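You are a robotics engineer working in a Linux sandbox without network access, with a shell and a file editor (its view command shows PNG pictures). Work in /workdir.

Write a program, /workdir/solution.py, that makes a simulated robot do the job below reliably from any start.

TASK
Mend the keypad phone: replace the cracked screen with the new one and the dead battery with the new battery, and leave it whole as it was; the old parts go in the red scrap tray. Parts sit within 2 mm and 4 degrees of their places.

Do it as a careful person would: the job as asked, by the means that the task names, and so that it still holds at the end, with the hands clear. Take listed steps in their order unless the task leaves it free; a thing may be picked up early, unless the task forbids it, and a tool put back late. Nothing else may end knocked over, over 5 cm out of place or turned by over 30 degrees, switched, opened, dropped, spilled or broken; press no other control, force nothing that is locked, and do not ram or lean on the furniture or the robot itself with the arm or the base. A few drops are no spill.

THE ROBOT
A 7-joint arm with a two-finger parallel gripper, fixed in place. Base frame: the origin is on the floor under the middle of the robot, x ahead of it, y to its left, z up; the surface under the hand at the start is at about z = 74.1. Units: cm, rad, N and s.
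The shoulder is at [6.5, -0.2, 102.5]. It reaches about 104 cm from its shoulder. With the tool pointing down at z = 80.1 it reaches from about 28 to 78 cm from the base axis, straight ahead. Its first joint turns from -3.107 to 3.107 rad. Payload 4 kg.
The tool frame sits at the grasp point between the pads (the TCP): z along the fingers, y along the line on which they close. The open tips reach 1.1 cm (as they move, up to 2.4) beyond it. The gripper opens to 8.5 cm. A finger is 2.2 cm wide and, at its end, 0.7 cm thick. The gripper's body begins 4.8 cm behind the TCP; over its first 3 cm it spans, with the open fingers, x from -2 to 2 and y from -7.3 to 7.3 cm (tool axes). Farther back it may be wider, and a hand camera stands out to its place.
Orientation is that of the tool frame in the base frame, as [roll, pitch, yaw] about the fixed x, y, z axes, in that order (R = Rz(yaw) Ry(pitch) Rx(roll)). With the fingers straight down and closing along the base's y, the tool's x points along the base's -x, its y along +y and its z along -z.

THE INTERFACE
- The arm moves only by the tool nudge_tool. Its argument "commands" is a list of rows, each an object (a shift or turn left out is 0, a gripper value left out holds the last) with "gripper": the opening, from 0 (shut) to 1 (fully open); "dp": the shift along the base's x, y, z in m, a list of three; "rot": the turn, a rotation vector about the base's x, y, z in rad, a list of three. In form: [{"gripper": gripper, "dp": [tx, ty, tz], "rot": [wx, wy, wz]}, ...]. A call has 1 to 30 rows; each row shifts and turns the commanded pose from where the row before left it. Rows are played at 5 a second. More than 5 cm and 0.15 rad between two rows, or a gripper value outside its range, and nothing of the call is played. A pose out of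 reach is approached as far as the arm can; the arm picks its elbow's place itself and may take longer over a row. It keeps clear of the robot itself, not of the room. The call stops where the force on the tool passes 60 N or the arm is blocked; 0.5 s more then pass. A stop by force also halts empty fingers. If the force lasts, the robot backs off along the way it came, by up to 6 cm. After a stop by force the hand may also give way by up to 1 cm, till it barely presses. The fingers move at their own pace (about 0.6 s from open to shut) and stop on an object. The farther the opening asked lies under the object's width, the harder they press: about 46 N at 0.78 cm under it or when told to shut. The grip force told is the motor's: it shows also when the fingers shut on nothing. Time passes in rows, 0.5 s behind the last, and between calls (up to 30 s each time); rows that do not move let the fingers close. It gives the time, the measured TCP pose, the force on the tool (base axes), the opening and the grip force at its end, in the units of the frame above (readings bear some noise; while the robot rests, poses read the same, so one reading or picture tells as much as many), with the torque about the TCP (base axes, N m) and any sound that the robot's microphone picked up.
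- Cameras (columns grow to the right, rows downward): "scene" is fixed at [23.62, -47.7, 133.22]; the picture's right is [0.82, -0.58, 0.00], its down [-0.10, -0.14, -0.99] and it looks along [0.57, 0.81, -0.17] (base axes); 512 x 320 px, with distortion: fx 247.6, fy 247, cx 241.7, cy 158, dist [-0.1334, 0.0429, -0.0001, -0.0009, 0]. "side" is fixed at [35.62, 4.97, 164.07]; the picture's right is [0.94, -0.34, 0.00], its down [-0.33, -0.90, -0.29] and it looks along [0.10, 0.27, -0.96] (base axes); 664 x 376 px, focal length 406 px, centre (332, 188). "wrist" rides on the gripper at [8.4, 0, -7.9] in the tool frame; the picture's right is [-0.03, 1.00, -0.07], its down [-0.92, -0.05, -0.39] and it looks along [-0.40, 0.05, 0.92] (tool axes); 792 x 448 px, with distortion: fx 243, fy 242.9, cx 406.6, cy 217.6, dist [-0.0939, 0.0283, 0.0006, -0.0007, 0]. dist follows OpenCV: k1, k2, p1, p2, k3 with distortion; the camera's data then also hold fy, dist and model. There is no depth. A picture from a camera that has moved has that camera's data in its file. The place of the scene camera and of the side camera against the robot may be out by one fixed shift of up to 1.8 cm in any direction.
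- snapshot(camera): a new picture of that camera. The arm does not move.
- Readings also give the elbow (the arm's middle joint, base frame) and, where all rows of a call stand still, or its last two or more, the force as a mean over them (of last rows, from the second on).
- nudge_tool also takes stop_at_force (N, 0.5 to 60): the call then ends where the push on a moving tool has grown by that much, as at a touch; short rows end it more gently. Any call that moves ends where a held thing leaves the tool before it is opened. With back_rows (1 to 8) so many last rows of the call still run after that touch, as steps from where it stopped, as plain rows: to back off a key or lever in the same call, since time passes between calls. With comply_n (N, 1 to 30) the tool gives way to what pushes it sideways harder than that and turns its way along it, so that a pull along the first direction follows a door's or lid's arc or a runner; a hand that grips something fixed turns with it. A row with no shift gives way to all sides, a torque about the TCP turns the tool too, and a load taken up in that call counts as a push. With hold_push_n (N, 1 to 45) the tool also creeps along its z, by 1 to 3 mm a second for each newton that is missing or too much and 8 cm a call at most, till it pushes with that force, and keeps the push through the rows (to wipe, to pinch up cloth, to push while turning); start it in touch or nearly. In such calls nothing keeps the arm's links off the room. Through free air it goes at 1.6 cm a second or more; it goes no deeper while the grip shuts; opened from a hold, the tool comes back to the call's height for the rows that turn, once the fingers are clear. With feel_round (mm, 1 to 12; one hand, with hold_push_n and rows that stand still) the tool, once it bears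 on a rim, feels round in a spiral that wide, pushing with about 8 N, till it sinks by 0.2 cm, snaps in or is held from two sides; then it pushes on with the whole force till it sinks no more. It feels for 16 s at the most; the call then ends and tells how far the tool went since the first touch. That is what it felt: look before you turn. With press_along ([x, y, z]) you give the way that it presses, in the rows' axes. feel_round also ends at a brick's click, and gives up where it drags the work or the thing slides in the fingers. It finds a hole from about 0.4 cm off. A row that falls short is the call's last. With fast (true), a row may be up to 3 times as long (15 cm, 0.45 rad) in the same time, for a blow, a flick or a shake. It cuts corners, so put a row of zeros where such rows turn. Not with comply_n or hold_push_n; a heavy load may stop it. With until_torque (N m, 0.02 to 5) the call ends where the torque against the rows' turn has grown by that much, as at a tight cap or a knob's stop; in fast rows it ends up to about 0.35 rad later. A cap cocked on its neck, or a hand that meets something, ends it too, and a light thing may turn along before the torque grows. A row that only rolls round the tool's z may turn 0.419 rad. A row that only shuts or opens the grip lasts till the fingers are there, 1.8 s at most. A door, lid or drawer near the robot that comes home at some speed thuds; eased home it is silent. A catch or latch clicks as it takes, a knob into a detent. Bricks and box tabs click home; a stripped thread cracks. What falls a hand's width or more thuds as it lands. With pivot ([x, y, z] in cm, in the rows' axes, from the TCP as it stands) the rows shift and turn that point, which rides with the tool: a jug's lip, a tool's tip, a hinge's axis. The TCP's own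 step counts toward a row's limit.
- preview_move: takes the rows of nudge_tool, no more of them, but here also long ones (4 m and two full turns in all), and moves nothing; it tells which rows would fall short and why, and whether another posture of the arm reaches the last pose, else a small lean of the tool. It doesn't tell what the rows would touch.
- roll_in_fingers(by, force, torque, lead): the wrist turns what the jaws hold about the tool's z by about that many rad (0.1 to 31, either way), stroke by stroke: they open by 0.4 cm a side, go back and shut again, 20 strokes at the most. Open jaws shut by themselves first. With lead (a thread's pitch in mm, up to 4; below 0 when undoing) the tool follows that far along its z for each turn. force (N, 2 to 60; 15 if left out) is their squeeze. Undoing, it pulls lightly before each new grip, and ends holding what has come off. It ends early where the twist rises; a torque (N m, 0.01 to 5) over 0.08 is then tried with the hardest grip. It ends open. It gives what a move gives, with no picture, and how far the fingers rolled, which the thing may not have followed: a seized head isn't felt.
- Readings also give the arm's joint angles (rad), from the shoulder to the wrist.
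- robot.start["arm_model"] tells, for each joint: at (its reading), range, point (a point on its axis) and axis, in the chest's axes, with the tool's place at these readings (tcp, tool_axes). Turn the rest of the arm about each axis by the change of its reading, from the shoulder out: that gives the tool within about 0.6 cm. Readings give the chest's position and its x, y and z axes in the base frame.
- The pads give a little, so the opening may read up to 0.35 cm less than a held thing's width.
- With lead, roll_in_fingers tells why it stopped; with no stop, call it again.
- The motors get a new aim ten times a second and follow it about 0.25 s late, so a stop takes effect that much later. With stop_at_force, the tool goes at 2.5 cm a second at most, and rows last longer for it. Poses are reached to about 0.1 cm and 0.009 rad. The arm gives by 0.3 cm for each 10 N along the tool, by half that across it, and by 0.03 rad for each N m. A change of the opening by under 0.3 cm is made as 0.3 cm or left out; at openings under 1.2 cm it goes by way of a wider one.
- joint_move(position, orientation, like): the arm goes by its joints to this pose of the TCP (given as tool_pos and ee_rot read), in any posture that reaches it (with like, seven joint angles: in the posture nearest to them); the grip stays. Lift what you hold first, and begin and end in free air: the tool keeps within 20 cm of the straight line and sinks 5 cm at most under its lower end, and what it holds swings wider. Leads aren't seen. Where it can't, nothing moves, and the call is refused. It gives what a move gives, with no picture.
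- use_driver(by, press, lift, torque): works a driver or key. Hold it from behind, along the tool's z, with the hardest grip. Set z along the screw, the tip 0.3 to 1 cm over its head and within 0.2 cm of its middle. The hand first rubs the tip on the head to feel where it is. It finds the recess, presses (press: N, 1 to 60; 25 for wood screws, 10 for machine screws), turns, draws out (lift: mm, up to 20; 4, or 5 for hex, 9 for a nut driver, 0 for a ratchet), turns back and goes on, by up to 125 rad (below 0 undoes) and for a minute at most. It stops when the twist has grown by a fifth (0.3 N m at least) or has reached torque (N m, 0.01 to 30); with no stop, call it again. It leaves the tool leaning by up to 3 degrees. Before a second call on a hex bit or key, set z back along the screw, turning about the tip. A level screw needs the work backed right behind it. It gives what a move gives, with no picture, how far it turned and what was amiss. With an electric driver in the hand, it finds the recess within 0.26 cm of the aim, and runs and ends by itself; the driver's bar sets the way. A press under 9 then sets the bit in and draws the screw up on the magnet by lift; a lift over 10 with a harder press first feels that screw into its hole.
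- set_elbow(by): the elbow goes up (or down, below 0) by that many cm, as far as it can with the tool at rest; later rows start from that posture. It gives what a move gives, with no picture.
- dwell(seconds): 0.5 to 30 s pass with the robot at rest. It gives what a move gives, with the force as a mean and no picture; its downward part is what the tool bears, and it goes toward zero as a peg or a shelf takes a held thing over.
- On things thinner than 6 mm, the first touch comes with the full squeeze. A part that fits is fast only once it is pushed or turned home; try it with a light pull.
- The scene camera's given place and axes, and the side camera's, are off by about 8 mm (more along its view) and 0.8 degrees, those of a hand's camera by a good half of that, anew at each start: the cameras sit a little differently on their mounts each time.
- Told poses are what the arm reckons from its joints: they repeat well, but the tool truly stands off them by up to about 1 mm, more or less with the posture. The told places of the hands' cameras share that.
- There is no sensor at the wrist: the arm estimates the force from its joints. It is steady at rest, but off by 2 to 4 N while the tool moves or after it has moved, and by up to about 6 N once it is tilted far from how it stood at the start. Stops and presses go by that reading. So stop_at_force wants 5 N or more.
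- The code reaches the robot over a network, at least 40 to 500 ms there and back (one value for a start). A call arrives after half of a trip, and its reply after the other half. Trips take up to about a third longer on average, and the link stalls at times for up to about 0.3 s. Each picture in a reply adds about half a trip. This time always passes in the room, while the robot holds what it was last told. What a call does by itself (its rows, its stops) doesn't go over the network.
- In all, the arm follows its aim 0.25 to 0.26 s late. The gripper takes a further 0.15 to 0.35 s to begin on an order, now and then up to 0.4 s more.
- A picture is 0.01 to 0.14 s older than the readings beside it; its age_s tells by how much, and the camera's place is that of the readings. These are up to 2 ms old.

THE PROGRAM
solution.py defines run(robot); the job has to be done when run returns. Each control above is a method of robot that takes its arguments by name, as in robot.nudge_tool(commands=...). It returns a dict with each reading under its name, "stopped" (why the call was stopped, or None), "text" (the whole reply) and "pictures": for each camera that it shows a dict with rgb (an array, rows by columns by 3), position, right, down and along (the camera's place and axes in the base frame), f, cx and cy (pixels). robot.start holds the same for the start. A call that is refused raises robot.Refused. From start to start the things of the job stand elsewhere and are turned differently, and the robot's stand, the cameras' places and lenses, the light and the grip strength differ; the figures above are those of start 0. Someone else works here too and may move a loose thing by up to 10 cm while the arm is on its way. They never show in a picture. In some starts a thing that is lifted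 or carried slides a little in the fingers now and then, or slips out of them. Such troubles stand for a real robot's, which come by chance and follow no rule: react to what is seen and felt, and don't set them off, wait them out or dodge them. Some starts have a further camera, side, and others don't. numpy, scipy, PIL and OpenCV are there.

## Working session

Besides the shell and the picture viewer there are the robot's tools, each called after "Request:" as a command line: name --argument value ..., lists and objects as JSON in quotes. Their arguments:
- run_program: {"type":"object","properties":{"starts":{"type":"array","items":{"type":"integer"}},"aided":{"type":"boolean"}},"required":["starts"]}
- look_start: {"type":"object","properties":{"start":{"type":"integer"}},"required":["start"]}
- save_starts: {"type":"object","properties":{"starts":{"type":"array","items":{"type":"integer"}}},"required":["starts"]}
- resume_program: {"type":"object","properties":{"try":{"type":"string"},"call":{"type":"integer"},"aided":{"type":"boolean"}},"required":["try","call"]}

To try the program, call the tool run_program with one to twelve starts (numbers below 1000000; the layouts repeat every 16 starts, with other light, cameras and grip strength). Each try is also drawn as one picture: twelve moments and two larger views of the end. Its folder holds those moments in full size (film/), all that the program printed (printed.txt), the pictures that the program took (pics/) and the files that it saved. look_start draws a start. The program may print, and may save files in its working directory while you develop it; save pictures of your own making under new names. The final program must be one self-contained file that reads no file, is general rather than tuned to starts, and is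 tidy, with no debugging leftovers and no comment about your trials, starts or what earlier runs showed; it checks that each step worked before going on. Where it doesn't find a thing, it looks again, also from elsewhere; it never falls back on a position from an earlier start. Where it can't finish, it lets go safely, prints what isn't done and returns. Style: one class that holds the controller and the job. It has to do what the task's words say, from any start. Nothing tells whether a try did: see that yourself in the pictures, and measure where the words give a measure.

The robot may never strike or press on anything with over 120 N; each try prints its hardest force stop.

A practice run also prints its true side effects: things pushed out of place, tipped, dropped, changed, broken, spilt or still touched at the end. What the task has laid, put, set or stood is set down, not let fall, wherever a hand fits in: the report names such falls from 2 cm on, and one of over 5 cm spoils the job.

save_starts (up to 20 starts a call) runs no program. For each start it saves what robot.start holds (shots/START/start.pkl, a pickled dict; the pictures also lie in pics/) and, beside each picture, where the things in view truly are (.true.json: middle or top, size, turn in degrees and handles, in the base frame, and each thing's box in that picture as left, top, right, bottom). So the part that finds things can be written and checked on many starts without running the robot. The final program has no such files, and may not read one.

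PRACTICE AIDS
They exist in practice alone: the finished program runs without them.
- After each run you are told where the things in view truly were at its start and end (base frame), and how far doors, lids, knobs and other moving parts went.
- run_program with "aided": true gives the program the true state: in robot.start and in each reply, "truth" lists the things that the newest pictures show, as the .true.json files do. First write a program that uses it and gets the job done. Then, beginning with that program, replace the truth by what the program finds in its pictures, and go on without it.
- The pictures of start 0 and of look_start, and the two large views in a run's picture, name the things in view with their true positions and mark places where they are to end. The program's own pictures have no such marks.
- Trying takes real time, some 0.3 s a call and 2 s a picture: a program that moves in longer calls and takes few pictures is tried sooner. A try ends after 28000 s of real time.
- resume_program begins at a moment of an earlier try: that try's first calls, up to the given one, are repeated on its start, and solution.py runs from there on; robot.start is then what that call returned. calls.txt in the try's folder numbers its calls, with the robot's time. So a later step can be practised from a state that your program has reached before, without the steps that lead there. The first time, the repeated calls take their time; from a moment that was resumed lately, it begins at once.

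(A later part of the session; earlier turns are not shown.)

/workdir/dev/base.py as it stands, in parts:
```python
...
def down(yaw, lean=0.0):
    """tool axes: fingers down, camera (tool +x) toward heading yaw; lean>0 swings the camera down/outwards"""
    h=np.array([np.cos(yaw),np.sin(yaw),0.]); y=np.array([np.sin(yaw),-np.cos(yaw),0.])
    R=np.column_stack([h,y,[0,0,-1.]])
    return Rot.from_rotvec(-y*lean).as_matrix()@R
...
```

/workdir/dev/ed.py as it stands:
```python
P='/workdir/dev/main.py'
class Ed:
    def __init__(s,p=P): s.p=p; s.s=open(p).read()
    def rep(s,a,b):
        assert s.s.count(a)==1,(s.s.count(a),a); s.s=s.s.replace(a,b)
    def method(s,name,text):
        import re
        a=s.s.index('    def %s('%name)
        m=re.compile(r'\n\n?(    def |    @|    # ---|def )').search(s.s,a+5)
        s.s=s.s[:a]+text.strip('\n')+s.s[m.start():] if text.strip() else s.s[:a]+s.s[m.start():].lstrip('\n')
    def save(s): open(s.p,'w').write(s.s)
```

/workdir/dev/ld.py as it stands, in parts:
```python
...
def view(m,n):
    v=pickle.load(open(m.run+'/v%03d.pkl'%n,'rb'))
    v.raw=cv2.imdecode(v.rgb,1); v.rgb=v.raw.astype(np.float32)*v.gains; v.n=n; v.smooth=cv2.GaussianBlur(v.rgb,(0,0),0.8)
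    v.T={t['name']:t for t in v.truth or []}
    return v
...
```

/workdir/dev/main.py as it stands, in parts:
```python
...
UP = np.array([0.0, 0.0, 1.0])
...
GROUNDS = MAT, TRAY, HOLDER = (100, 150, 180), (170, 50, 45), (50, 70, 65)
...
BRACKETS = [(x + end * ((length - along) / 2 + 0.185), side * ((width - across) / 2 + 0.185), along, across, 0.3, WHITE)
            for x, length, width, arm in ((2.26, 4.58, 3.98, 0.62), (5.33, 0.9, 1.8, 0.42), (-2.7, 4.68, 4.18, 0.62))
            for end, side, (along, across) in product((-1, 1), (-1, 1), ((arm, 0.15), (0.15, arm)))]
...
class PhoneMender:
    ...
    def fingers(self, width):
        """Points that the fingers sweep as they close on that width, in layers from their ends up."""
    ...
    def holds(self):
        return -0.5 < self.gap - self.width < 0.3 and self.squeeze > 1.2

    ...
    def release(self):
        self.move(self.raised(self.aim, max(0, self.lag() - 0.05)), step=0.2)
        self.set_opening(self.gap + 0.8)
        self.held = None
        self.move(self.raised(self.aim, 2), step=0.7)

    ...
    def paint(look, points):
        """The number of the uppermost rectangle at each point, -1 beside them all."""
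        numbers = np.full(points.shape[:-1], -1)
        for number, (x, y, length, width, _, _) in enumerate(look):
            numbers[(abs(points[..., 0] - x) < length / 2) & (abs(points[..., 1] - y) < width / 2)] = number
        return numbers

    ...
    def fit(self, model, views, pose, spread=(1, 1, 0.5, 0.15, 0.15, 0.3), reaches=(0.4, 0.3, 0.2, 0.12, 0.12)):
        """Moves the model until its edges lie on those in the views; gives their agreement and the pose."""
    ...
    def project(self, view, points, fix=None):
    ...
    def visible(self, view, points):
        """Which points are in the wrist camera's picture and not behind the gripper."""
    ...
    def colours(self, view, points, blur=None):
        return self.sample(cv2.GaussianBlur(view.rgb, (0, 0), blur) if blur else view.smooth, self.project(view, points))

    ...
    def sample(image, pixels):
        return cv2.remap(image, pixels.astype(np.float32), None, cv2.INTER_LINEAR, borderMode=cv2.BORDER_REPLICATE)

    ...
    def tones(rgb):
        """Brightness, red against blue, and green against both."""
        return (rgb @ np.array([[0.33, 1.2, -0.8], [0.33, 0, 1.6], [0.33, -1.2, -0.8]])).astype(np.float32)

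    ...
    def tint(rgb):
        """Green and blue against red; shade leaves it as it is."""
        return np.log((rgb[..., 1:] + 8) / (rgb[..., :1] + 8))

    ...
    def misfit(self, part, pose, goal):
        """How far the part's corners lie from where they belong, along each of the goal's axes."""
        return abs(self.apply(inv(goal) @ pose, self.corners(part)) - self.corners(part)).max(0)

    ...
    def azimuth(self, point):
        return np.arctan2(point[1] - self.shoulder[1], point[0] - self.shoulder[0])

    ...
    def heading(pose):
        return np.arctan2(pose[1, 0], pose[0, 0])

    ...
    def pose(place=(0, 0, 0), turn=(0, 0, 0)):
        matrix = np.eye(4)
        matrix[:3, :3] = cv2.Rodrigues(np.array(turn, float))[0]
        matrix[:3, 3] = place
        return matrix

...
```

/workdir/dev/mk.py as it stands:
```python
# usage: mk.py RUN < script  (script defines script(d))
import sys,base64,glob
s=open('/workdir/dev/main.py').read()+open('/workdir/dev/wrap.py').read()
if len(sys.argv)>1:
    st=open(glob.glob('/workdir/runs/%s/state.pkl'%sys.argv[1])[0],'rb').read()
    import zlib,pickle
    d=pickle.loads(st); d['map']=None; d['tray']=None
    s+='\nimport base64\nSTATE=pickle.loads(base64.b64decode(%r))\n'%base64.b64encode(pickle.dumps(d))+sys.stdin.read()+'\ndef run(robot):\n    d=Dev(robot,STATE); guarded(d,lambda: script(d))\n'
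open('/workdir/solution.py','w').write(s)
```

```bash
cd /workdir/dev; cat > e.py <<'E'
from ed import Ed
e=Ed()
e.rep('''GROUNDS = MAT, TRAY, HOLDER = (100''','''MAT, TRAY, HOLDER = (100''')
e.rep('''        templates = [self.tones(np.where(canvas[..., None] < 0, ground, colours[canvas])) for ground in GROUNDS]''',
'''        templates = [self.tones(np.where(canvas[..., None] < 0, ground, colours[canvas]))
                     for ground in (MAT, TRAY, HOLDER)]''')
e.rep('''SILVER), *BRACKETS, (-2.7''','''SILVER), *BRACKETS,
         (-2.7''')
e.rep('''            way = self.pose(part.pose[:3, 3] + more * shift * (1, 1, 0), more * turn * UP) @ self.pose(-part.pose[:3, 3])''',
'''            middle = part.pose[:3, 3]
            way = self.pose(middle + more * shift * (1, 1, 0), more * turn * UP) @ self.pose(-middle)''')
e.rep('''(1, 0, 0, 0), (-1, -6, 0, 0.25), (0, 0, -1.3, -0.1)):''','''(1, 0, 0, 0),
                                 (-1, -6, 0, 0.25), (0, 0, -1.3, -0.1)):''')
e.rep('''        self.mat_tint = np.median(self.tint(self.colours(view, around) * self.gains)[self.visible(view, around)], axis=0)''',
'''        tints = self.tint(self.colours(view, around) * self.gains)
        self.mat_tint = np.median(tints[self.visible(view, around)], axis=0)''')
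e.rep('''            wall=np.where(known[inside], 1, -1)[keep], face=face, face_tones=self.tones(colours[self.paint(look, face)]),
''','''            wall=np.where(known[inside], 1, -1)[keep],
            face=face, face_tones=self.tones(colours[self.paint(look, face)]),
''')
e.rep('''        fits = [self.fit(model, views, self.pose(start[:3, 3], UP * self.heading(start)), (1, 1, 0.5, 0, 0, 0.3), reaches)
                for start in (seed, free[1])]
''','''        level = [self.pose(start[:3, 3], UP * self.heading(start)) for start in (seed, free[1])]
        fits = [self.fit(model, views, start, (1, 1, 0.5, 0, 0, 0.3), reaches) for start in level]
''')
e.rep('''            return pose @ self.pose(x[:3], x[3:6]), self.camera_fix @ self.pose(x[6:9], x[9:12]), self.scale * (1 + x[12])''',
'''            return (pose @ self.pose(x[:3], x[3:6]), self.camera_fix @ self.pose(x[6:9], x[9:12]),
                    self.scale * (1 + x[12]))''')
e.rep('''        return self.sample(cv2.GaussianBlur(view.rgb, (0, 0), blur) if blur else view.smooth, self.project(view, points))''',
'''        image = cv2.GaussianBlur(view.rgb, (0, 0), blur) if blur else view.smooth
        return self.sample(image, self.project(view, points))''')
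e.rep('''        distance = norm(wrist)
        if distance < 28 or norm(wrist + 3 * UP) > 72.3 or np.cos(self.heading(tool) - self.azimuth(tool[:3, 3])) < -0.3:''',
'''        distance, twist = norm(wrist), self.heading(tool) - self.azimuth(tool[:3, 3])
        if distance < 28 or norm(wrist + 3 * UP) > 72.3 or np.cos(twist) < -0.3:''')
e.rep('except (RuntimeError, self.robot.Refused)','except (RuntimeError, ValueError, self.robot.Refused)')
e.save()
E
python e.py; awk 'length>120' main.py; python -c "import main; print('ok')"; cp main.py main_055.py; cp main.py ../solution.py; grep -c "truth\|pickle\|open(" ../solution.py; sed -n 60,192p main.py
```

```text
ok
0
    "new battery": (NEW_BATTERY, (-0.81, 0, 0), (0, 0.12), LIGHT, 1.2),
    "keypad": (KEYPAD, (-2.7, 0, 1.0), (0, 0.1), GENTLE, 1.7),
    "earpiece": (EARPIECE, (5.33, 0, 1.0), (0, 0.1), GENTLE, 1.7),
    "microphone": (MICROPHONE, (-5.52, 0, 1.0), (0, 0.1), GENTLE, 2.1),
}
TINY = ("microphone", "earpiece")
RIDERS = ("keypad", *TINY)
NEIGHBOURS = {"microphone": "keypad", "earpiece": "new screen"}
BOARD_ON_COVER = (5.95, 0, 1.73)
TURNS = (0, np.pi / 2, -np.pi / 2, np.pi)
LEANS = (0, 0.1, 0.2, 0.3, 0.4, 0.5, -0.1, -0.2, -0.35)
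SHIFTS = (0, 0.4, -0.4, 0.8, -0.8, 1, -1, 1.5, -1.5)


class PhoneMender:
    """The controller and the job."""

    def __init__(self, robot):
        self.robot = robot
        self.sounds, self.touches = "", 0
        self.read(robot.start)
        self.aim = self.tool.copy()
        self.shoulder = np.add(robot.start["chest position"], (6, 0, 0))
        self.gains = np.ones(3, np.float32)
        self.camera_fix = np.eye(4)
        self.mount = inv(self.tool) @ self.make_view(robot.start["pictures"]["wrist"]).pose
        self.scale = 1.0
        self.mat_z = ROUGH_TABLE_Z
        self.mat_tint = self.phone = self.tray = self.map = self.held = self.width = None
        self.close_views, self.missed_grasps = [], []
        self.parts = {}

    # ------------------------------------------------------------------ the job

    def mend(self):
        parts = self.parts
        steps = [
            ("find the phone", self.find_phone),
            ("take the cover off", self.open_cover),
            ("scrap the cracked screen", lambda: self.scrap(parts["cracked screen"])),
            ("lift the board out", self.park_board),
            ("scrap the dead battery", lambda: self.scrap(parts["dead battery"])),
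            ("fit the new battery", lambda: self.install(parts["new battery"])),
            ("refit the board", self.refit_board),
            ("fit the new screen", lambda: self.install(parts["new screen"])),
            ("close the cover", self.close_cover),
            ("check the scrap tray", lambda: [self.scrap(parts[name]) for name in ("cracked screen", "dead battery")]),
        ]
        try:
            while steps:
                steps[0][1]()
                steps.pop(0)
            print("The phone is mended and the old parts are in the scrap tray.")
        except (RuntimeError, ValueError, self.robot.Refused) as trouble:
            print(f"Stopped: {trouble}. Not done: {', '.join(name for name, _ in steps)}.")
        self.withdraw()

    def park(self, part, spot):
        self.transfer(part, lambda: spot, lambda pose: self.misfit(part, pose, spot).max())

    def open_cover(self):
        self.park(self.parts["cover"], self.free_spot(-7, 12.5, 4))

    def park_board(self):
        """Lays the board, with the small parts that ride on it, on the cover.

        It is too thin to be pinched off the mat, so one end is left overhanging for the fingers.
        """
        cover = self.locate(self.parts["cover"])
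        self.park(self.parts["board"], cover @ self.pose(np.multiply(BOARD_ON_COVER, self.scale)))

    def scrap(self, part):
        self.transfer(part, self.tray_spot, lambda pose: 0 if self.in_tray(pose) else np.inf)

    def install(self, part, tolerance=(0.16, 0.16, 0.12)):
        self.transfer(part, lambda: part.seat, lambda pose: (self.misfit(part, pose, part.seat) / tolerance).max())

    def refit_board(self):
        """Puts the board back, and sees to it that the small parts still sit on it."""
        board = self.parts["board"]
        self.install(board)
        frame = self.raised(board.pose, self.phone[2, 3] - board.pose[2, 3])
        for name in (*RIDERS, "new screen"):
            self.parts[name].seat = frame @ self.parts[name].place
        for name in RIDERS:
            self.install(self.parts[name], (0.125, 0.125, 0.22))

    def close_cover(self):
        """The cover hides whatever it knocks out of place, so unless it goes on smoothly it comes off again."""
        cover = self.parts["cover"]
        for attempt in range(6):
            if self.over_holder(cover.pose[:3, 3], 2):
                self.open_cover()
            for name in ("new screen", *RIDERS):
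                self.install(self.parts[name], 0.22)
            self.locate(cover)
            self.sounds, self.touches = "", 0
            self.bring(cover, cover.seat)
            seated = self.misfit(cover, self.locate(cover), cover.seat).max() < 0.25 + 0.04 * attempt
            if seated and 0 < self.touches <= 1 + 3 * attempt and self.press_cover() and self.looks_whole():
                return
        raise RuntimeError("the phone doesn't close as it should")

    def press_cover(self):
        """Presses the cover home with the fingertips, harder and harder until it has snapped."""
        self.touch_cover()
        while "snap" not in self.sounds and self.force[2] < 48 and self.lag() < 5:
            if not self.move(self.raised(self.aim, -0.2)):
                break
        self.move(self.tool, step=0.5)
        self.move(self.raised(self.tool, 2), step=0.5)
        return "snap" in self.sounds

    def looks_whole(self):
        """Whether the cover and the keys show where they did at first."""
        self.close_views = []
        score, pose = self.judge(self.make_model(PHONE), self.look_closely(self.phone[:3, 3]), self.phone)
        return score > 0.6 and self.misfit(self.parts["cover"], pose, self.phone).max() < 0.25

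    def transfer(self, part, find_goal, error):
        """Brings a part to its goal from wherever it is seen, until the error of its pose is about 1 or less."""
        for attempt in range(7):
            if error(self.locate(part)) < 1 + 0.1 * attempt:
                return
            self.bring(part, find_goal())
        if error(self.locate(part)) > 1.7:
            raise RuntimeError(f"the {part.name} doesn't get to its place")

    def withdraw(self):
        if self.held is not None:
            self.touch_down(7)
            self.release()
        self.travel(self.viewpoint(self.tool[:3, 3], 18), OPEN)
```

Request:
run_program --starts '[2000,2001,2002,2003,2004,2005,2006,2007,2008,2009,2010,2011]'

```text
start 2000: the program ran to its end; ended at 683 s after 581 calls; force stops 0; side effects: none; picture: runs/055_start2000/film.png
truly, at the start (base frame, cm): new battery middle [53.8, 16.6, 75.3], turned -68.0 degrees; new screen middle [50.8, 23.7, 75.0], turned -67.0 degrees; keypad middle [41.6, 35.1, 78.9], turned -44.0 degrees; front cover middle [43.4, 37.0, 78.4], turned -44.0 degrees; cracked screen middle [44.9, 38.6, 78.7], turned -44.0 degrees; scrap tray top [26.5, 48.9, 74.5], turned 3.0 degrees; red scrap tray middle [26.5, 48.9, 75.3], turned 3.0 degrees; parts rest middle [36.6, 59.0, 74.6], turned -40.0 degrees
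truly, at the end (base frame, cm): new battery middle [42.9, 36.5, 77.9], turned -44.0 degrees; new screen middle [45.0, 38.6, 78.7], turned -44.0 degrees; keypad middle [41.6, 35.2, 78.9], turned -45.0 degrees; front cover middle [43.4, 37.0, 78.4], turned -44.0 degrees; cracked screen middle [23.6, 48.8, 74.7], turned 3.0 degrees; dead battery middle [29.3, 49.2, 74.9], turned 3.0 degrees; scrap tray top [26.5, 48.9, 74.5], turned 3.0 degrees; red scrap tray middle [26.5, 48.9, 75.3], turned 3.0 degrees; parts rest middle [36.6, 59.0, 74.6], turned -40.0 degrees; spares rest middle [54.9, 21.2, 74.6], turned -70.0 degrees; leaflet middle [66.0, 50.9, 87.7], turned -49.0 degrees
The phone is mended and the old parts are in the scrap tray.

start 2001: the program ran to its end; ended at 609 s after 575 calls; force stops 0; side effects: none; picture: runs/055_start2001/film.png
truly, at the start (base frame, cm): new battery middle [61.7, 34.1, 75.1], turned -27.0 degrees; new screen middle [55.0, 37.4, 75.0], turned -25.0 degrees; keypad middle [51.6, 47.4, 79.0], turned -49.0 degrees; front cover middle [53.7, 49.1, 78.4], turned -49.0 degrees; cracked screen middle [55.3, 50.6, 78.8], turned -49.0 degrees; scrap tray top [38.8, 58.0, 74.5], turned -78.0 degrees; spares rest middle [59.1, 30.4, 74.7], turned -53.0 degrees
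truly, at the end (base frame, cm): new battery middle [53.1, 48.6, 77.9], turned -48.0 degrees; new screen middle [55.4, 50.6, 78.8], turned -49.0 degrees; keypad middle [51.7, 47.4, 79.0], turned -49.0 degrees; front cover middle [53.7, 49.1, 78.4], turned -49.0 degrees; cracked screen middle [38.2, 60.8, 74.8], turned 12.0 degrees; dead battery middle [39.4, 55.1, 74.9], turned 12.0 degrees; scrap tray top [38.7, 58.0, 74.5], turned -78.0 degrees; red scrap tray middle [38.7, 58.0, 75.4], turned -78.0 degrees; parts rest middle [51.8, 71.2, 74.6], turned -24.0 degrees; spares rest middle [59.1, 30.4, 74.7], turned -53.0 degrees
The phone is mended and the old parts are in the scrap tray.

start 2002: the program ran to its end; ended at 781 s after 594 calls; force stops 0; side effects: none; picture: runs/055_start2002/film.png
truly, at the start (base frame, cm): new battery middle [65.1, 41.0, 74.1], turned -55.0 degrees; new screen middle [61.0, 47.1, 74.8], turned -56.0 degrees; keypad middle [42.3, 51.3, 78.7], turned -44.0 degrees; front cover middle [44.3, 53.4, 78.1], turned -44.0 degrees; cracked screen middle [46.0, 55.1, 78.4], turned -44.0 degrees; scrap tray top [16.1, 66.2, 74.1], turned -34.0 degrees
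truly, at the end (base frame, cm): new battery middle [43.7, 52.8, 77.5], turned -44.0 degrees; new screen middle [46.0, 55.2, 78.4], turned -44.0 degrees; keypad middle [42.3, 51.3, 78.7], turned -44.0 degrees; front cover middle [44.3, 53.4, 78.1], turned -44.0 degrees; cracked screen middle [18.6, 64.6, 74.4], turned -34.0 degrees; dead battery middle [13.3, 68.2, 74.5], turned -34.0 degrees; scrap tray top [16.1, 66.2, 74.1], turned -34.0 degrees; red scrap tray middle [16.1, 66.2, 75.0], turned -34.0 degrees; parts rest middle [33.6, 73.1, 74.2], turned -26.0 degrees
The phone is mended and the old parts are in the scrap tray.

start 2003: the program ran to its end; ended at 740 s after 573 calls; force stops 0; side effects: none; picture: runs/055_start2003/film.png
truly, at the start (base frame, cm): new battery middle [74.6, 19.9, 74.5], turned -57.0 degrees; new screen middle [70.3, 26.6, 73.3], turned -58.0 degrees; keypad middle [50.2, 41.2, 77.9], turned -54.0 degrees; front cover middle [52.2, 42.7, 77.3], turned -54.0 degrees; cracked screen middle [53.9, 44.0, 77.7], turned -54.0 degrees; scrap tray top [27.9, 60.9, 73.5], turned -51.0 degrees; spares rest middle [68.6, 18.9, 73.7], turned -12.0 degrees
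truly, at the end (base frame, cm): new battery middle [51.6, 42.3, 76.9], turned -54.0 degrees; new screen middle [53.9, 44.0, 77.7], turned -54.0 degrees; keypad middle [50.2, 41.2, 77.9], turned -54.0 degrees; front cover middle [52.2, 42.7, 77.3], turned -53.0 degrees; cracked screen middle [29.8, 58.6, 73.7], turned -51.0 degrees; dead battery middle [26.0, 63.6, 73.9], turned -51.0 degrees; scrap tray top [27.9, 60.9, 73.5], turned -51.0 degrees; red scrap tray middle [27.9, 60.9, 74.4], turned -51.0 degrees; parts rest middle [51.5, 61.9, 73.7], turned -62.0 degrees
The phone is mended and the old parts are in the scrap tray.

start 2004: the program ran to its end; ended at 646 s after 588 calls; force stops 0; side effects: none; picture: runs/055_start2004/film.png
truly, at the start (base frame, cm): new battery middle [62.1, 7.0, 75.4], turned -56.0 degrees; new screen middle [57.9, 13.2, 76.1], turned -58.0 degrees; keypad middle [45.9, 28.4, 79.7], turned -56.0 degrees; front cover middle [48.1, 29.8, 79.2], turned -56.0 degrees; cracked screen middle [49.8, 31.0, 79.5], turned -56.0 degrees; scrap tray top [25.6, 45.4, 75.4], turned -71.0 degrees; spares rest middle [60.5, 14.3, 75.5], turned -109.0 degrees
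truly, at the end (base frame, cm): new battery middle [47.4, 29.5, 78.7], turned -56.0 degrees; new screen middle [49.8, 31.0, 79.5], turned -56.0 degrees; keypad middle [45.9, 28.4, 79.7], turned -56.0 degrees; front cover middle [48.1, 29.8, 79.2], turned -56.0 degrees; cracked screen middle [26.5, 42.7, 75.6], turned 19.0 degrees; dead battery middle [24.7, 48.1, 75.7], turned 19.0 degrees; scrap tray top [25.6, 45.4, 75.4], turned -71.0 degrees; red scrap tray middle [25.6, 45.4, 76.1], turned -71.0 degrees; parts rest middle [41.2, 48.5, 77.0], turned -82.0 degrees
The phone is mended and the old parts are in the scrap tray.

start 2005: the program ran to its end; ended at 824 s after 556 calls; force stops 0; side effects: none; picture: runs/055_start2005/film.png
truly, at the start (base frame, cm): new battery middle [62.3, 20.6, 75.3], turned -35.0 degrees; new screen middle [55.8, 25.0, 74.3], turned -34.0 degrees; keypad middle [42.7, 39.7, 79.0], turned -45.0 degrees; front cover middle [44.8, 41.7, 78.4], turned -45.0 degrees; cracked screen middle [46.5, 43.4, 78.8], turned -45.0 degrees; scrap tray top [27.9, 54.6, 74.5], turned -61.0 degrees; spares rest middle [62.6, 25.0, 74.6], turned -60.0 degrees
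truly, at the end (base frame, cm): new battery middle [44.1, 41.1, 77.9], turned -45.0 degrees; new screen middle [46.5, 43.5, 78.8], turned -45.0 degrees; keypad middle [42.7, 39.7, 79.0], turned -45.0 degrees; front cover middle [44.8, 41.7, 78.4], turned -45.0 degrees; cracked screen middle [26.3, 57.2, 74.7], turned -61.0 degrees; dead battery middle [29.3, 52.0, 74.9], turned -61.0 degrees; scrap tray top [27.9, 54.6, 74.5], turned -61.0 degrees; red scrap tray middle [27.9, 54.6, 75.4], turned -61.0 degrees; parts rest middle [36.5, 63.8, 74.6], turned -43.0 degrees; leaflet middle [59.0, 62.5, 86.9], turned -49.0 degrees
The phone is mended and the old parts are in the scrap tray.

start 2006: the program ran to its end; ended at 710 s after 577 calls; force stops 0; side effects: none; picture: runs/055_start2006/film.png
truly, at the start (base frame, cm): new battery middle [57.6, 13.3, 75.3], turned -86.0 degrees; new screen middle [56.9, 21.3, 76.1], turned -86.0 degrees; keypad middle [45.9, 41.3, 79.7], turned -48.0 degrees; front cover middle [47.9, 43.1, 79.2], turned -48.0 degrees; cracked screen middle [49.5, 44.6, 79.5], turned -48.0 degrees; scrap tray top [32.5, 51.7, 75.3], turned -25.0 degrees; spares rest middle [59.2, 18.9, 75.4], turned -34.0 degrees
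truly, at the end (base frame, cm): new battery middle [47.3, 42.6, 78.7], turned -48.0 degrees; new screen middle [49.5, 44.6, 79.5], turned -48.0 degrees; keypad middle [45.9, 41.3, 79.7], turned -48.0 degrees; front cover middle [47.9, 43.1, 79.2], turned -48.0 degrees; cracked screen middle [35.1, 50.5, 75.5], turned -25.0 degrees; dead battery middle [29.7, 53.0, 75.7], turned -25.0 degrees; scrap tray top [32.5, 51.6, 75.3], turned -25.0 degrees; red scrap tray middle [32.5, 51.6, 76.2], turned -25.0 degrees; parts rest middle [42.5, 63.9, 75.4], turned -48.0 degrees; spares rest middle [59.2, 18.9, 75.4], turned -34.0 degrees
The phone is mended and the old parts are in the scrap tray.

start 2007: the program ran to its end; ended at 647 s after 558 calls; force stops 0; side effects: none; picture: runs/055_start2007/film.png
truly, at the start (base frame, cm): new battery middle [64.5, 14.7, 73.6], turned -60.0 degrees; new screen middle [60.7, 21.5, 73.4], turned -60.0 degrees; keypad middle [51.5, 39.4, 78.0], turned -48.0 degrees; front cover middle [53.4, 41.2, 77.5], turned -48.0 degrees; cracked screen middle [55.0, 42.7, 77.8], turned -48.0 degrees; scrap tray top [33.5, 60.7, 73.6], turned -47.0 degrees; spares rest middle [57.4, 15.0, 73.7], turned -46.0 degrees
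truly, at the end (base frame, cm): new battery middle [52.8, 40.7, 77.0], turned -47.0 degrees; new screen middle [55.0, 42.7, 77.8], turned -48.0 degrees; keypad middle [51.4, 39.5, 78.0], turned -47.0 degrees; front cover middle [53.4, 41.2, 77.5], turned -48.0 degrees; cracked screen middle [35.4, 58.6, 73.8], turned -48.0 degrees; dead battery middle [31.5, 63.0, 74.0], turned -48.0 degrees; scrap tray top [33.5, 60.7, 73.6], turned -47.0 degrees; red scrap tray middle [33.5, 60.7, 74.5], turned -47.0 degrees; parts rest middle [44.4, 66.2, 73.7], turned -55.0 degrees; leaflet middle [68.3, 63.8, 86.0], turned -45.0 degrees
The phone is mended and the old parts are in the scrap tray.

start 2008: the program ran to its end; ended at 597 s after 558 calls; force stops 0; side effects: none; picture: runs/055_start2008/film.png
truly, at the start (base frame, cm): new battery middle [47.0, 22.5, 74.4], turned -22.0 degrees; new screen middle [39.6, 25.4, 75.2], turned -22.0 degrees; keypad middle [36.9, 37.8, 78.9], turned -45.0 degrees; front cover middle [38.9, 39.8, 78.3], turned -45.0 degrees; cracked screen middle [40.6, 41.4, 78.7], turned -45.0 degrees; scrap tray top [13.6, 55.8, 74.4], turned -31.0 degrees; red scrap tray middle [13.6, 55.8, 75.2], turned -31.0 degrees; parts rest middle [33.7, 56.7, 74.4], turned -64.0 degrees; spares rest middle [44.2, 29.5, 74.5], turned 29.0 degrees
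truly, at the end (base frame, cm): new battery middle [38.3, 39.2, 77.8], turned -45.0 degrees; new screen middle [40.6, 41.5, 78.7], turned -45.0 degrees; keypad middle [36.9, 37.7, 78.9], turned -45.0 degrees; front cover middle [38.9, 39.8, 78.3], turned -45.0 degrees; cracked screen middle [16.1, 54.2, 74.6], turned -32.0 degrees; dead battery middle [10.9, 57.6, 74.8], turned -31.0 degrees; scrap tray top [13.6, 55.8, 74.4], turned -31.0 degrees; red scrap tray middle [13.6, 55.8, 75.2], turned -31.0 degrees; parts rest middle [33.7, 56.7, 74.4], turned -64.0 degrees; spares rest middle [44.2, 29.5, 74.5], turned 29.0 degrees
The phone is mended and the old parts are in the scrap tray.

start 2009: the program ran to its end; ended at 808 s after 562 calls; force stops 0; side effects: none; picture: runs/055_start2009/film.png
truly, at the start (base frame, cm): new battery middle [58.1, 21.0, 74.9], turned -33.0 degrees; new screen middle [50.1, 27.3, 75.0], turned -16.0 degrees; keypad middle [45.3, 36.4, 78.6], turned -43.0 degrees; front cover middle [47.0, 38.3, 78.1], turned -43.0 degrees; cracked screen middle [48.5, 39.9, 78.4], turned -43.0 degrees; scrap tray top [30.4, 42.4, 74.3], turned 1.0 degrees; spares rest middle [52.7, 26.6, 74.3], turned -20.0 degrees; red scrap tray middle [30.4, 42.4, 75.2], turned 1.0 degrees; leaflet middle [60.7, 59.6, 87.5], turned -44.0 degrees
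truly, at the end (base frame, cm): new battery middle [46.5, 37.8, 77.6], turned -43.0 degrees; new screen middle [48.5, 40.0, 78.4], turned -43.0 degrees; keypad middle [45.3, 36.5, 78.6], turned -43.0 degrees; front cover middle [47.0, 38.3, 78.1], turned -43.0 degrees; cracked screen middle [27.6, 42.4, 74.5], turned 2.0 degrees; dead battery middle [33.4, 42.5, 74.7], turned 1.0 degrees; scrap tray top [30.4, 42.4, 74.3], turned 1.0 degrees; red scrap tray middle [30.4, 42.4, 75.2], turned 1.0 degrees; spares rest middle [52.7, 26.6, 74.3], turned -20.0 degrees; parts rest middle [34.6, 60.6, 74.4], turned -36.0 degrees; leaflet middle [60.7, 59.6, 87.5], turned -44.0 degrees
The phone is mended and the old parts are in the scrap tray.

start 2010: the program ran to its end; ended at 799 s after 604 calls; force stops 0; side effects: none; picture: runs/055_start2010/film.png
truly, at the start (base frame, cm): new battery middle [72.8, 9.9, 75.6], turned -71.0 degrees; new screen middle [70.1, 17.5, 74.4], turned -71.0 degrees; keypad middle [64.4, 27.6, 79.1], turned -58.0 degrees; front cover middle [66.8, 29.2, 78.5], turned -58.0 degrees; cracked screen middle [68.9, 30.5, 78.9], turned -58.0 degrees; scrap tray top [51.9, 42.7, 74.5], turned -24.0 degrees; red scrap tray middle [51.9, 42.7, 75.4], turned -24.0 degrees
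truly, at the end (base frame, cm): 
The phone is mended and the old parts are in the scrap tray.

start 2011: the program ran to its end; ended at 684 s after 625 calls; force stops 0; side effects: none; picture: runs/055_start2011/film.png
truly, at the start (base frame, cm): new battery middle [59.7, 48.1, 75.4], turned -55.0 degrees; new screen middle [55.0, 54.4, 75.4], turned -54.0 degrees; keypad middle [38.0, 46.6, 78.9], turned -32.0 degrees; front cover middle [39.4, 48.8, 78.4], turned -32.0 degrees; cracked screen middle [40.6, 50.6, 78.7], turned -32.0 degrees; scrap tray top [19.0, 49.5, 74.5], turned -52.0 degrees; red scrap tray middle [19.0, 49.5, 75.3], turned -52.0 degrees
truly, at the end (base frame, cm): new battery middle [39.0, 48.1, 77.9], turned -32.0 degrees; new screen middle [40.5, 50.6, 78.7], turned -33.0 degrees; keypad middle [38.0, 46.6, 78.9], turned -32.0 degrees; front cover middle [39.4, 48.8, 78.4], turned -32.0 degrees; cracked screen middle [17.1, 51.7, 74.7], turned -52.0 degrees; dead battery middle [21.0, 47.1, 74.9], turned -51.0 degrees; scrap tray top [19.0, 49.6, 74.5], turned -52.0 degrees; red scrap tray middle [19.0, 49.6, 75.3], turned -52.0 degrees; parts rest middle [27.0, 73.1, 74.7], turned -63.0 degrees; spares rest middle [56.0, 51.4, 74.6], turned -69.0 degrees
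The phone is mended and the old parts are in the scrap tray.
```

View /workdir/runs/055_start2010/film.png

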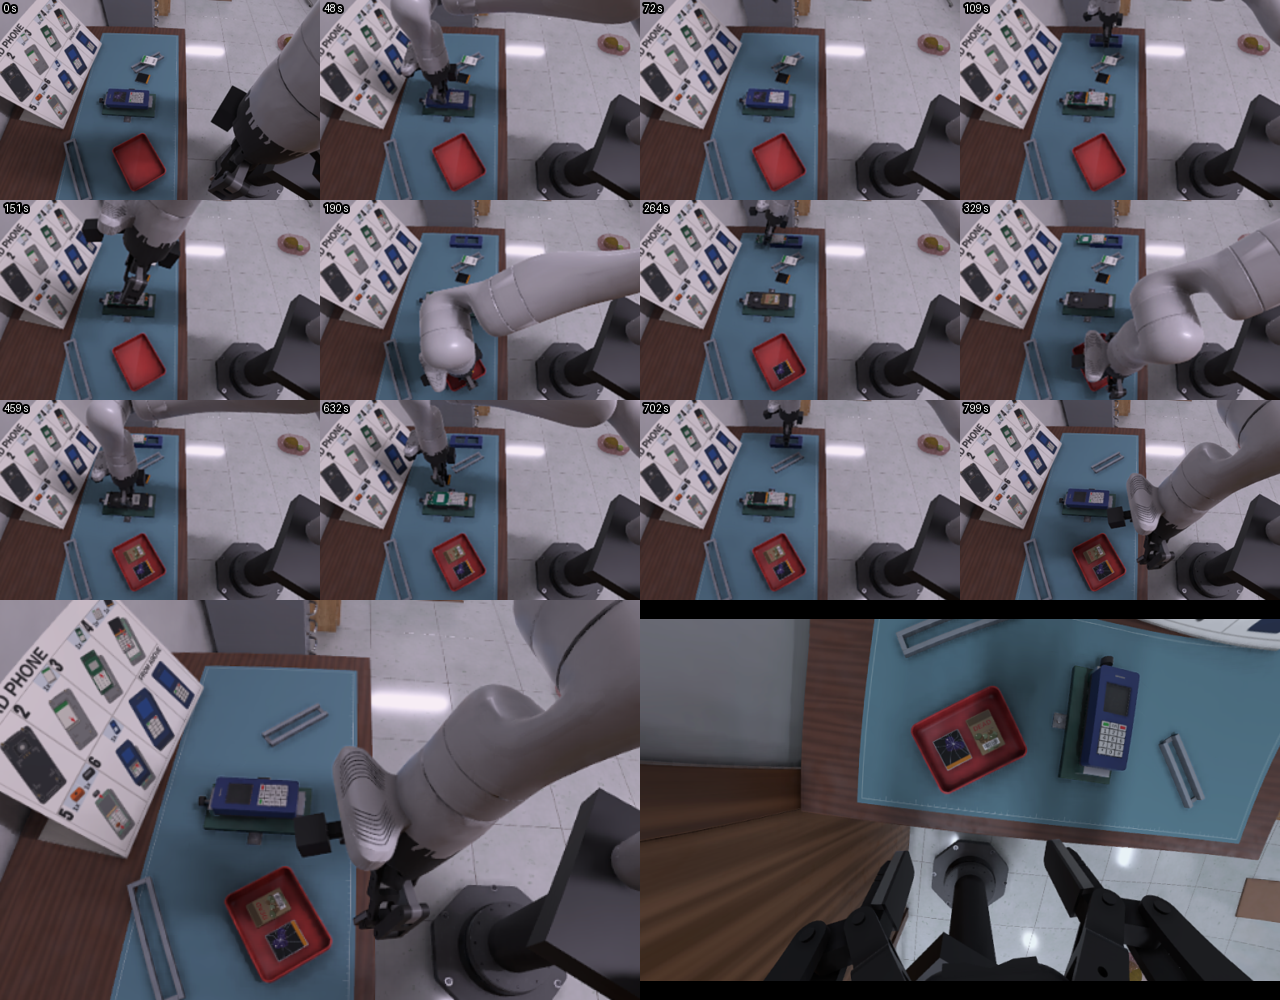

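```bash
cd /workdir; ls runs/055_start2010 runs/055_start2010/film; ls runs/055_start2010/pics | tail -8; cat runs/055_start2010/pics/$(ls runs/055_start2010/pics | grep json | tail -1); for r in runs/055_*; do echo $r $(ls $r/pics/*wrist*.png | wc -l) $(grep -ci "left the tool\|thud" $r/*.txt | tr '\n' ' '); done; head -5 runs/055_start2010/calls.txt
```

```text
runs/055_start2010:
calls.txt
film
film.png
pics
printed.txt
solution.py

runs/055_start2010/film:
00_0s.png
01_48s.png
02_72s.png
03_109s.png
04_151s.png
05_190s.png
06_264s.png
07_329s.png
08_459s.png
09_632s.png
10_702s.png
11_799s.png
646_wrist.json
646_wrist.png
649_wrist.json
649_wrist.png
652_wrist.json
652_wrist.png
655_wrist.json
655_wrist.png
{"position": [50.49, 42.45, 107.96], "right": [0.6318, -0.7752, 0.0077], "down": [-0.775, -0.6314, 0.0241], "along": [-0.0137, -0.0212, -0.9997], "f": 223.0, "cx": 410.7, "cy": 218.4, "fy": 223.2, "dist": [-0.1068, 0.0187, 0.0009, 0.0007, 0], "model": "radial", "age_s": 0.025}runs/055_start2000 117 runs/055_start2000/calls.txt:0 runs/055_start2000/printed.txt:0
runs/055_start2001 114 runs/055_start2001/calls.txt:0 runs/055_start2001/printed.txt:0
runs/055_start2002 114 runs/055_start2002/calls.txt:0 runs/055_start2002/printed.txt:0
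runs/055_start2003 114 runs/055_start2003/calls.txt:0 runs/055_start2003/printed.txt:0
runs/055_start2004 118 runs/055_start2004/calls.txt:0 runs/055_start2004/printed.txt:0
runs/055_start2005 114 runs/055_start2005/calls.txt:0 runs/055_start2005/printed.txt:0
runs/055_start2006 117 runs/055_start2006/calls.txt:0 runs/055_start2006/printed.txt:0
runs/055_start2007 114 runs/055_start2007/calls.txt:0 runs/055_start2007/printed.txt:0
runs/055_start2008 114 runs/055_start2008/calls.txt:0 runs/055_start2008/printed.txt:0
runs/055_start2009 117 runs/055_start2009/calls.txt:0 runs/055_start2009/printed.txt:0
runs/055_start2010 117 runs/055_start2010/calls.txt:0 runs/055_start2010/printed.txt:0
runs/055_start2011 117 runs/055_start2011/calls.txt:0 runs/055_start2011/printed.txt:0
1 3.0 s nudge_tool
2 10.5 s joint_move
3 13.5 s nudge_tool
4 14.5 s nudge_tool
5 14.8 s snapshot
```

```bash
cd /workdir/dev; rm -rf ../runs/*/pics; cat > e.py <<'E'
from ed import Ed
e=Ed()
e.rep('''        if score < 0.35 or self.misfit(part, pose, part.pose).max() > 0.35:
            return False
''','''        if score < 0.35 or self.misfit(part, pose, part.pose).max() > 0.35:
            print(f"The {part.name} is no longer where it was seen.")
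            return False
''')
e.rep('''        self.missed_grasps.append(tool)
''','''        print(f"The fingers missed the {part.name}.")
        self.missed_grasps.append(tool)
''')
e.rep('''step=0.4 if stop is start else 2.0) and self.holds()):
                return False
''','''step=0.4 if stop is start else 2.0) and self.holds()):
                print(f"The {part.name} {'was held up' if self.holds() else 'slipped out'} on the way.")
                return False
''')
e.rep('''        if best > max(0.6, score - 0.02):
''','''        if best > max(0.6, score - 0.02):
            print(f"The {part.name} has slid in the fingers.")
''')
e.rep('''        part.pose = self.tool @ self.held
        self.release()

    def plan_grasps''','''        if not self.holds():
            print(f"The {part.name} slipped out while it was being set down.")
        part.pose = self.tool @ self.held
        self.release()

    def plan_grasps''')
e.save()
E
python e.py; python mk.py
```

```text
(no output)
```

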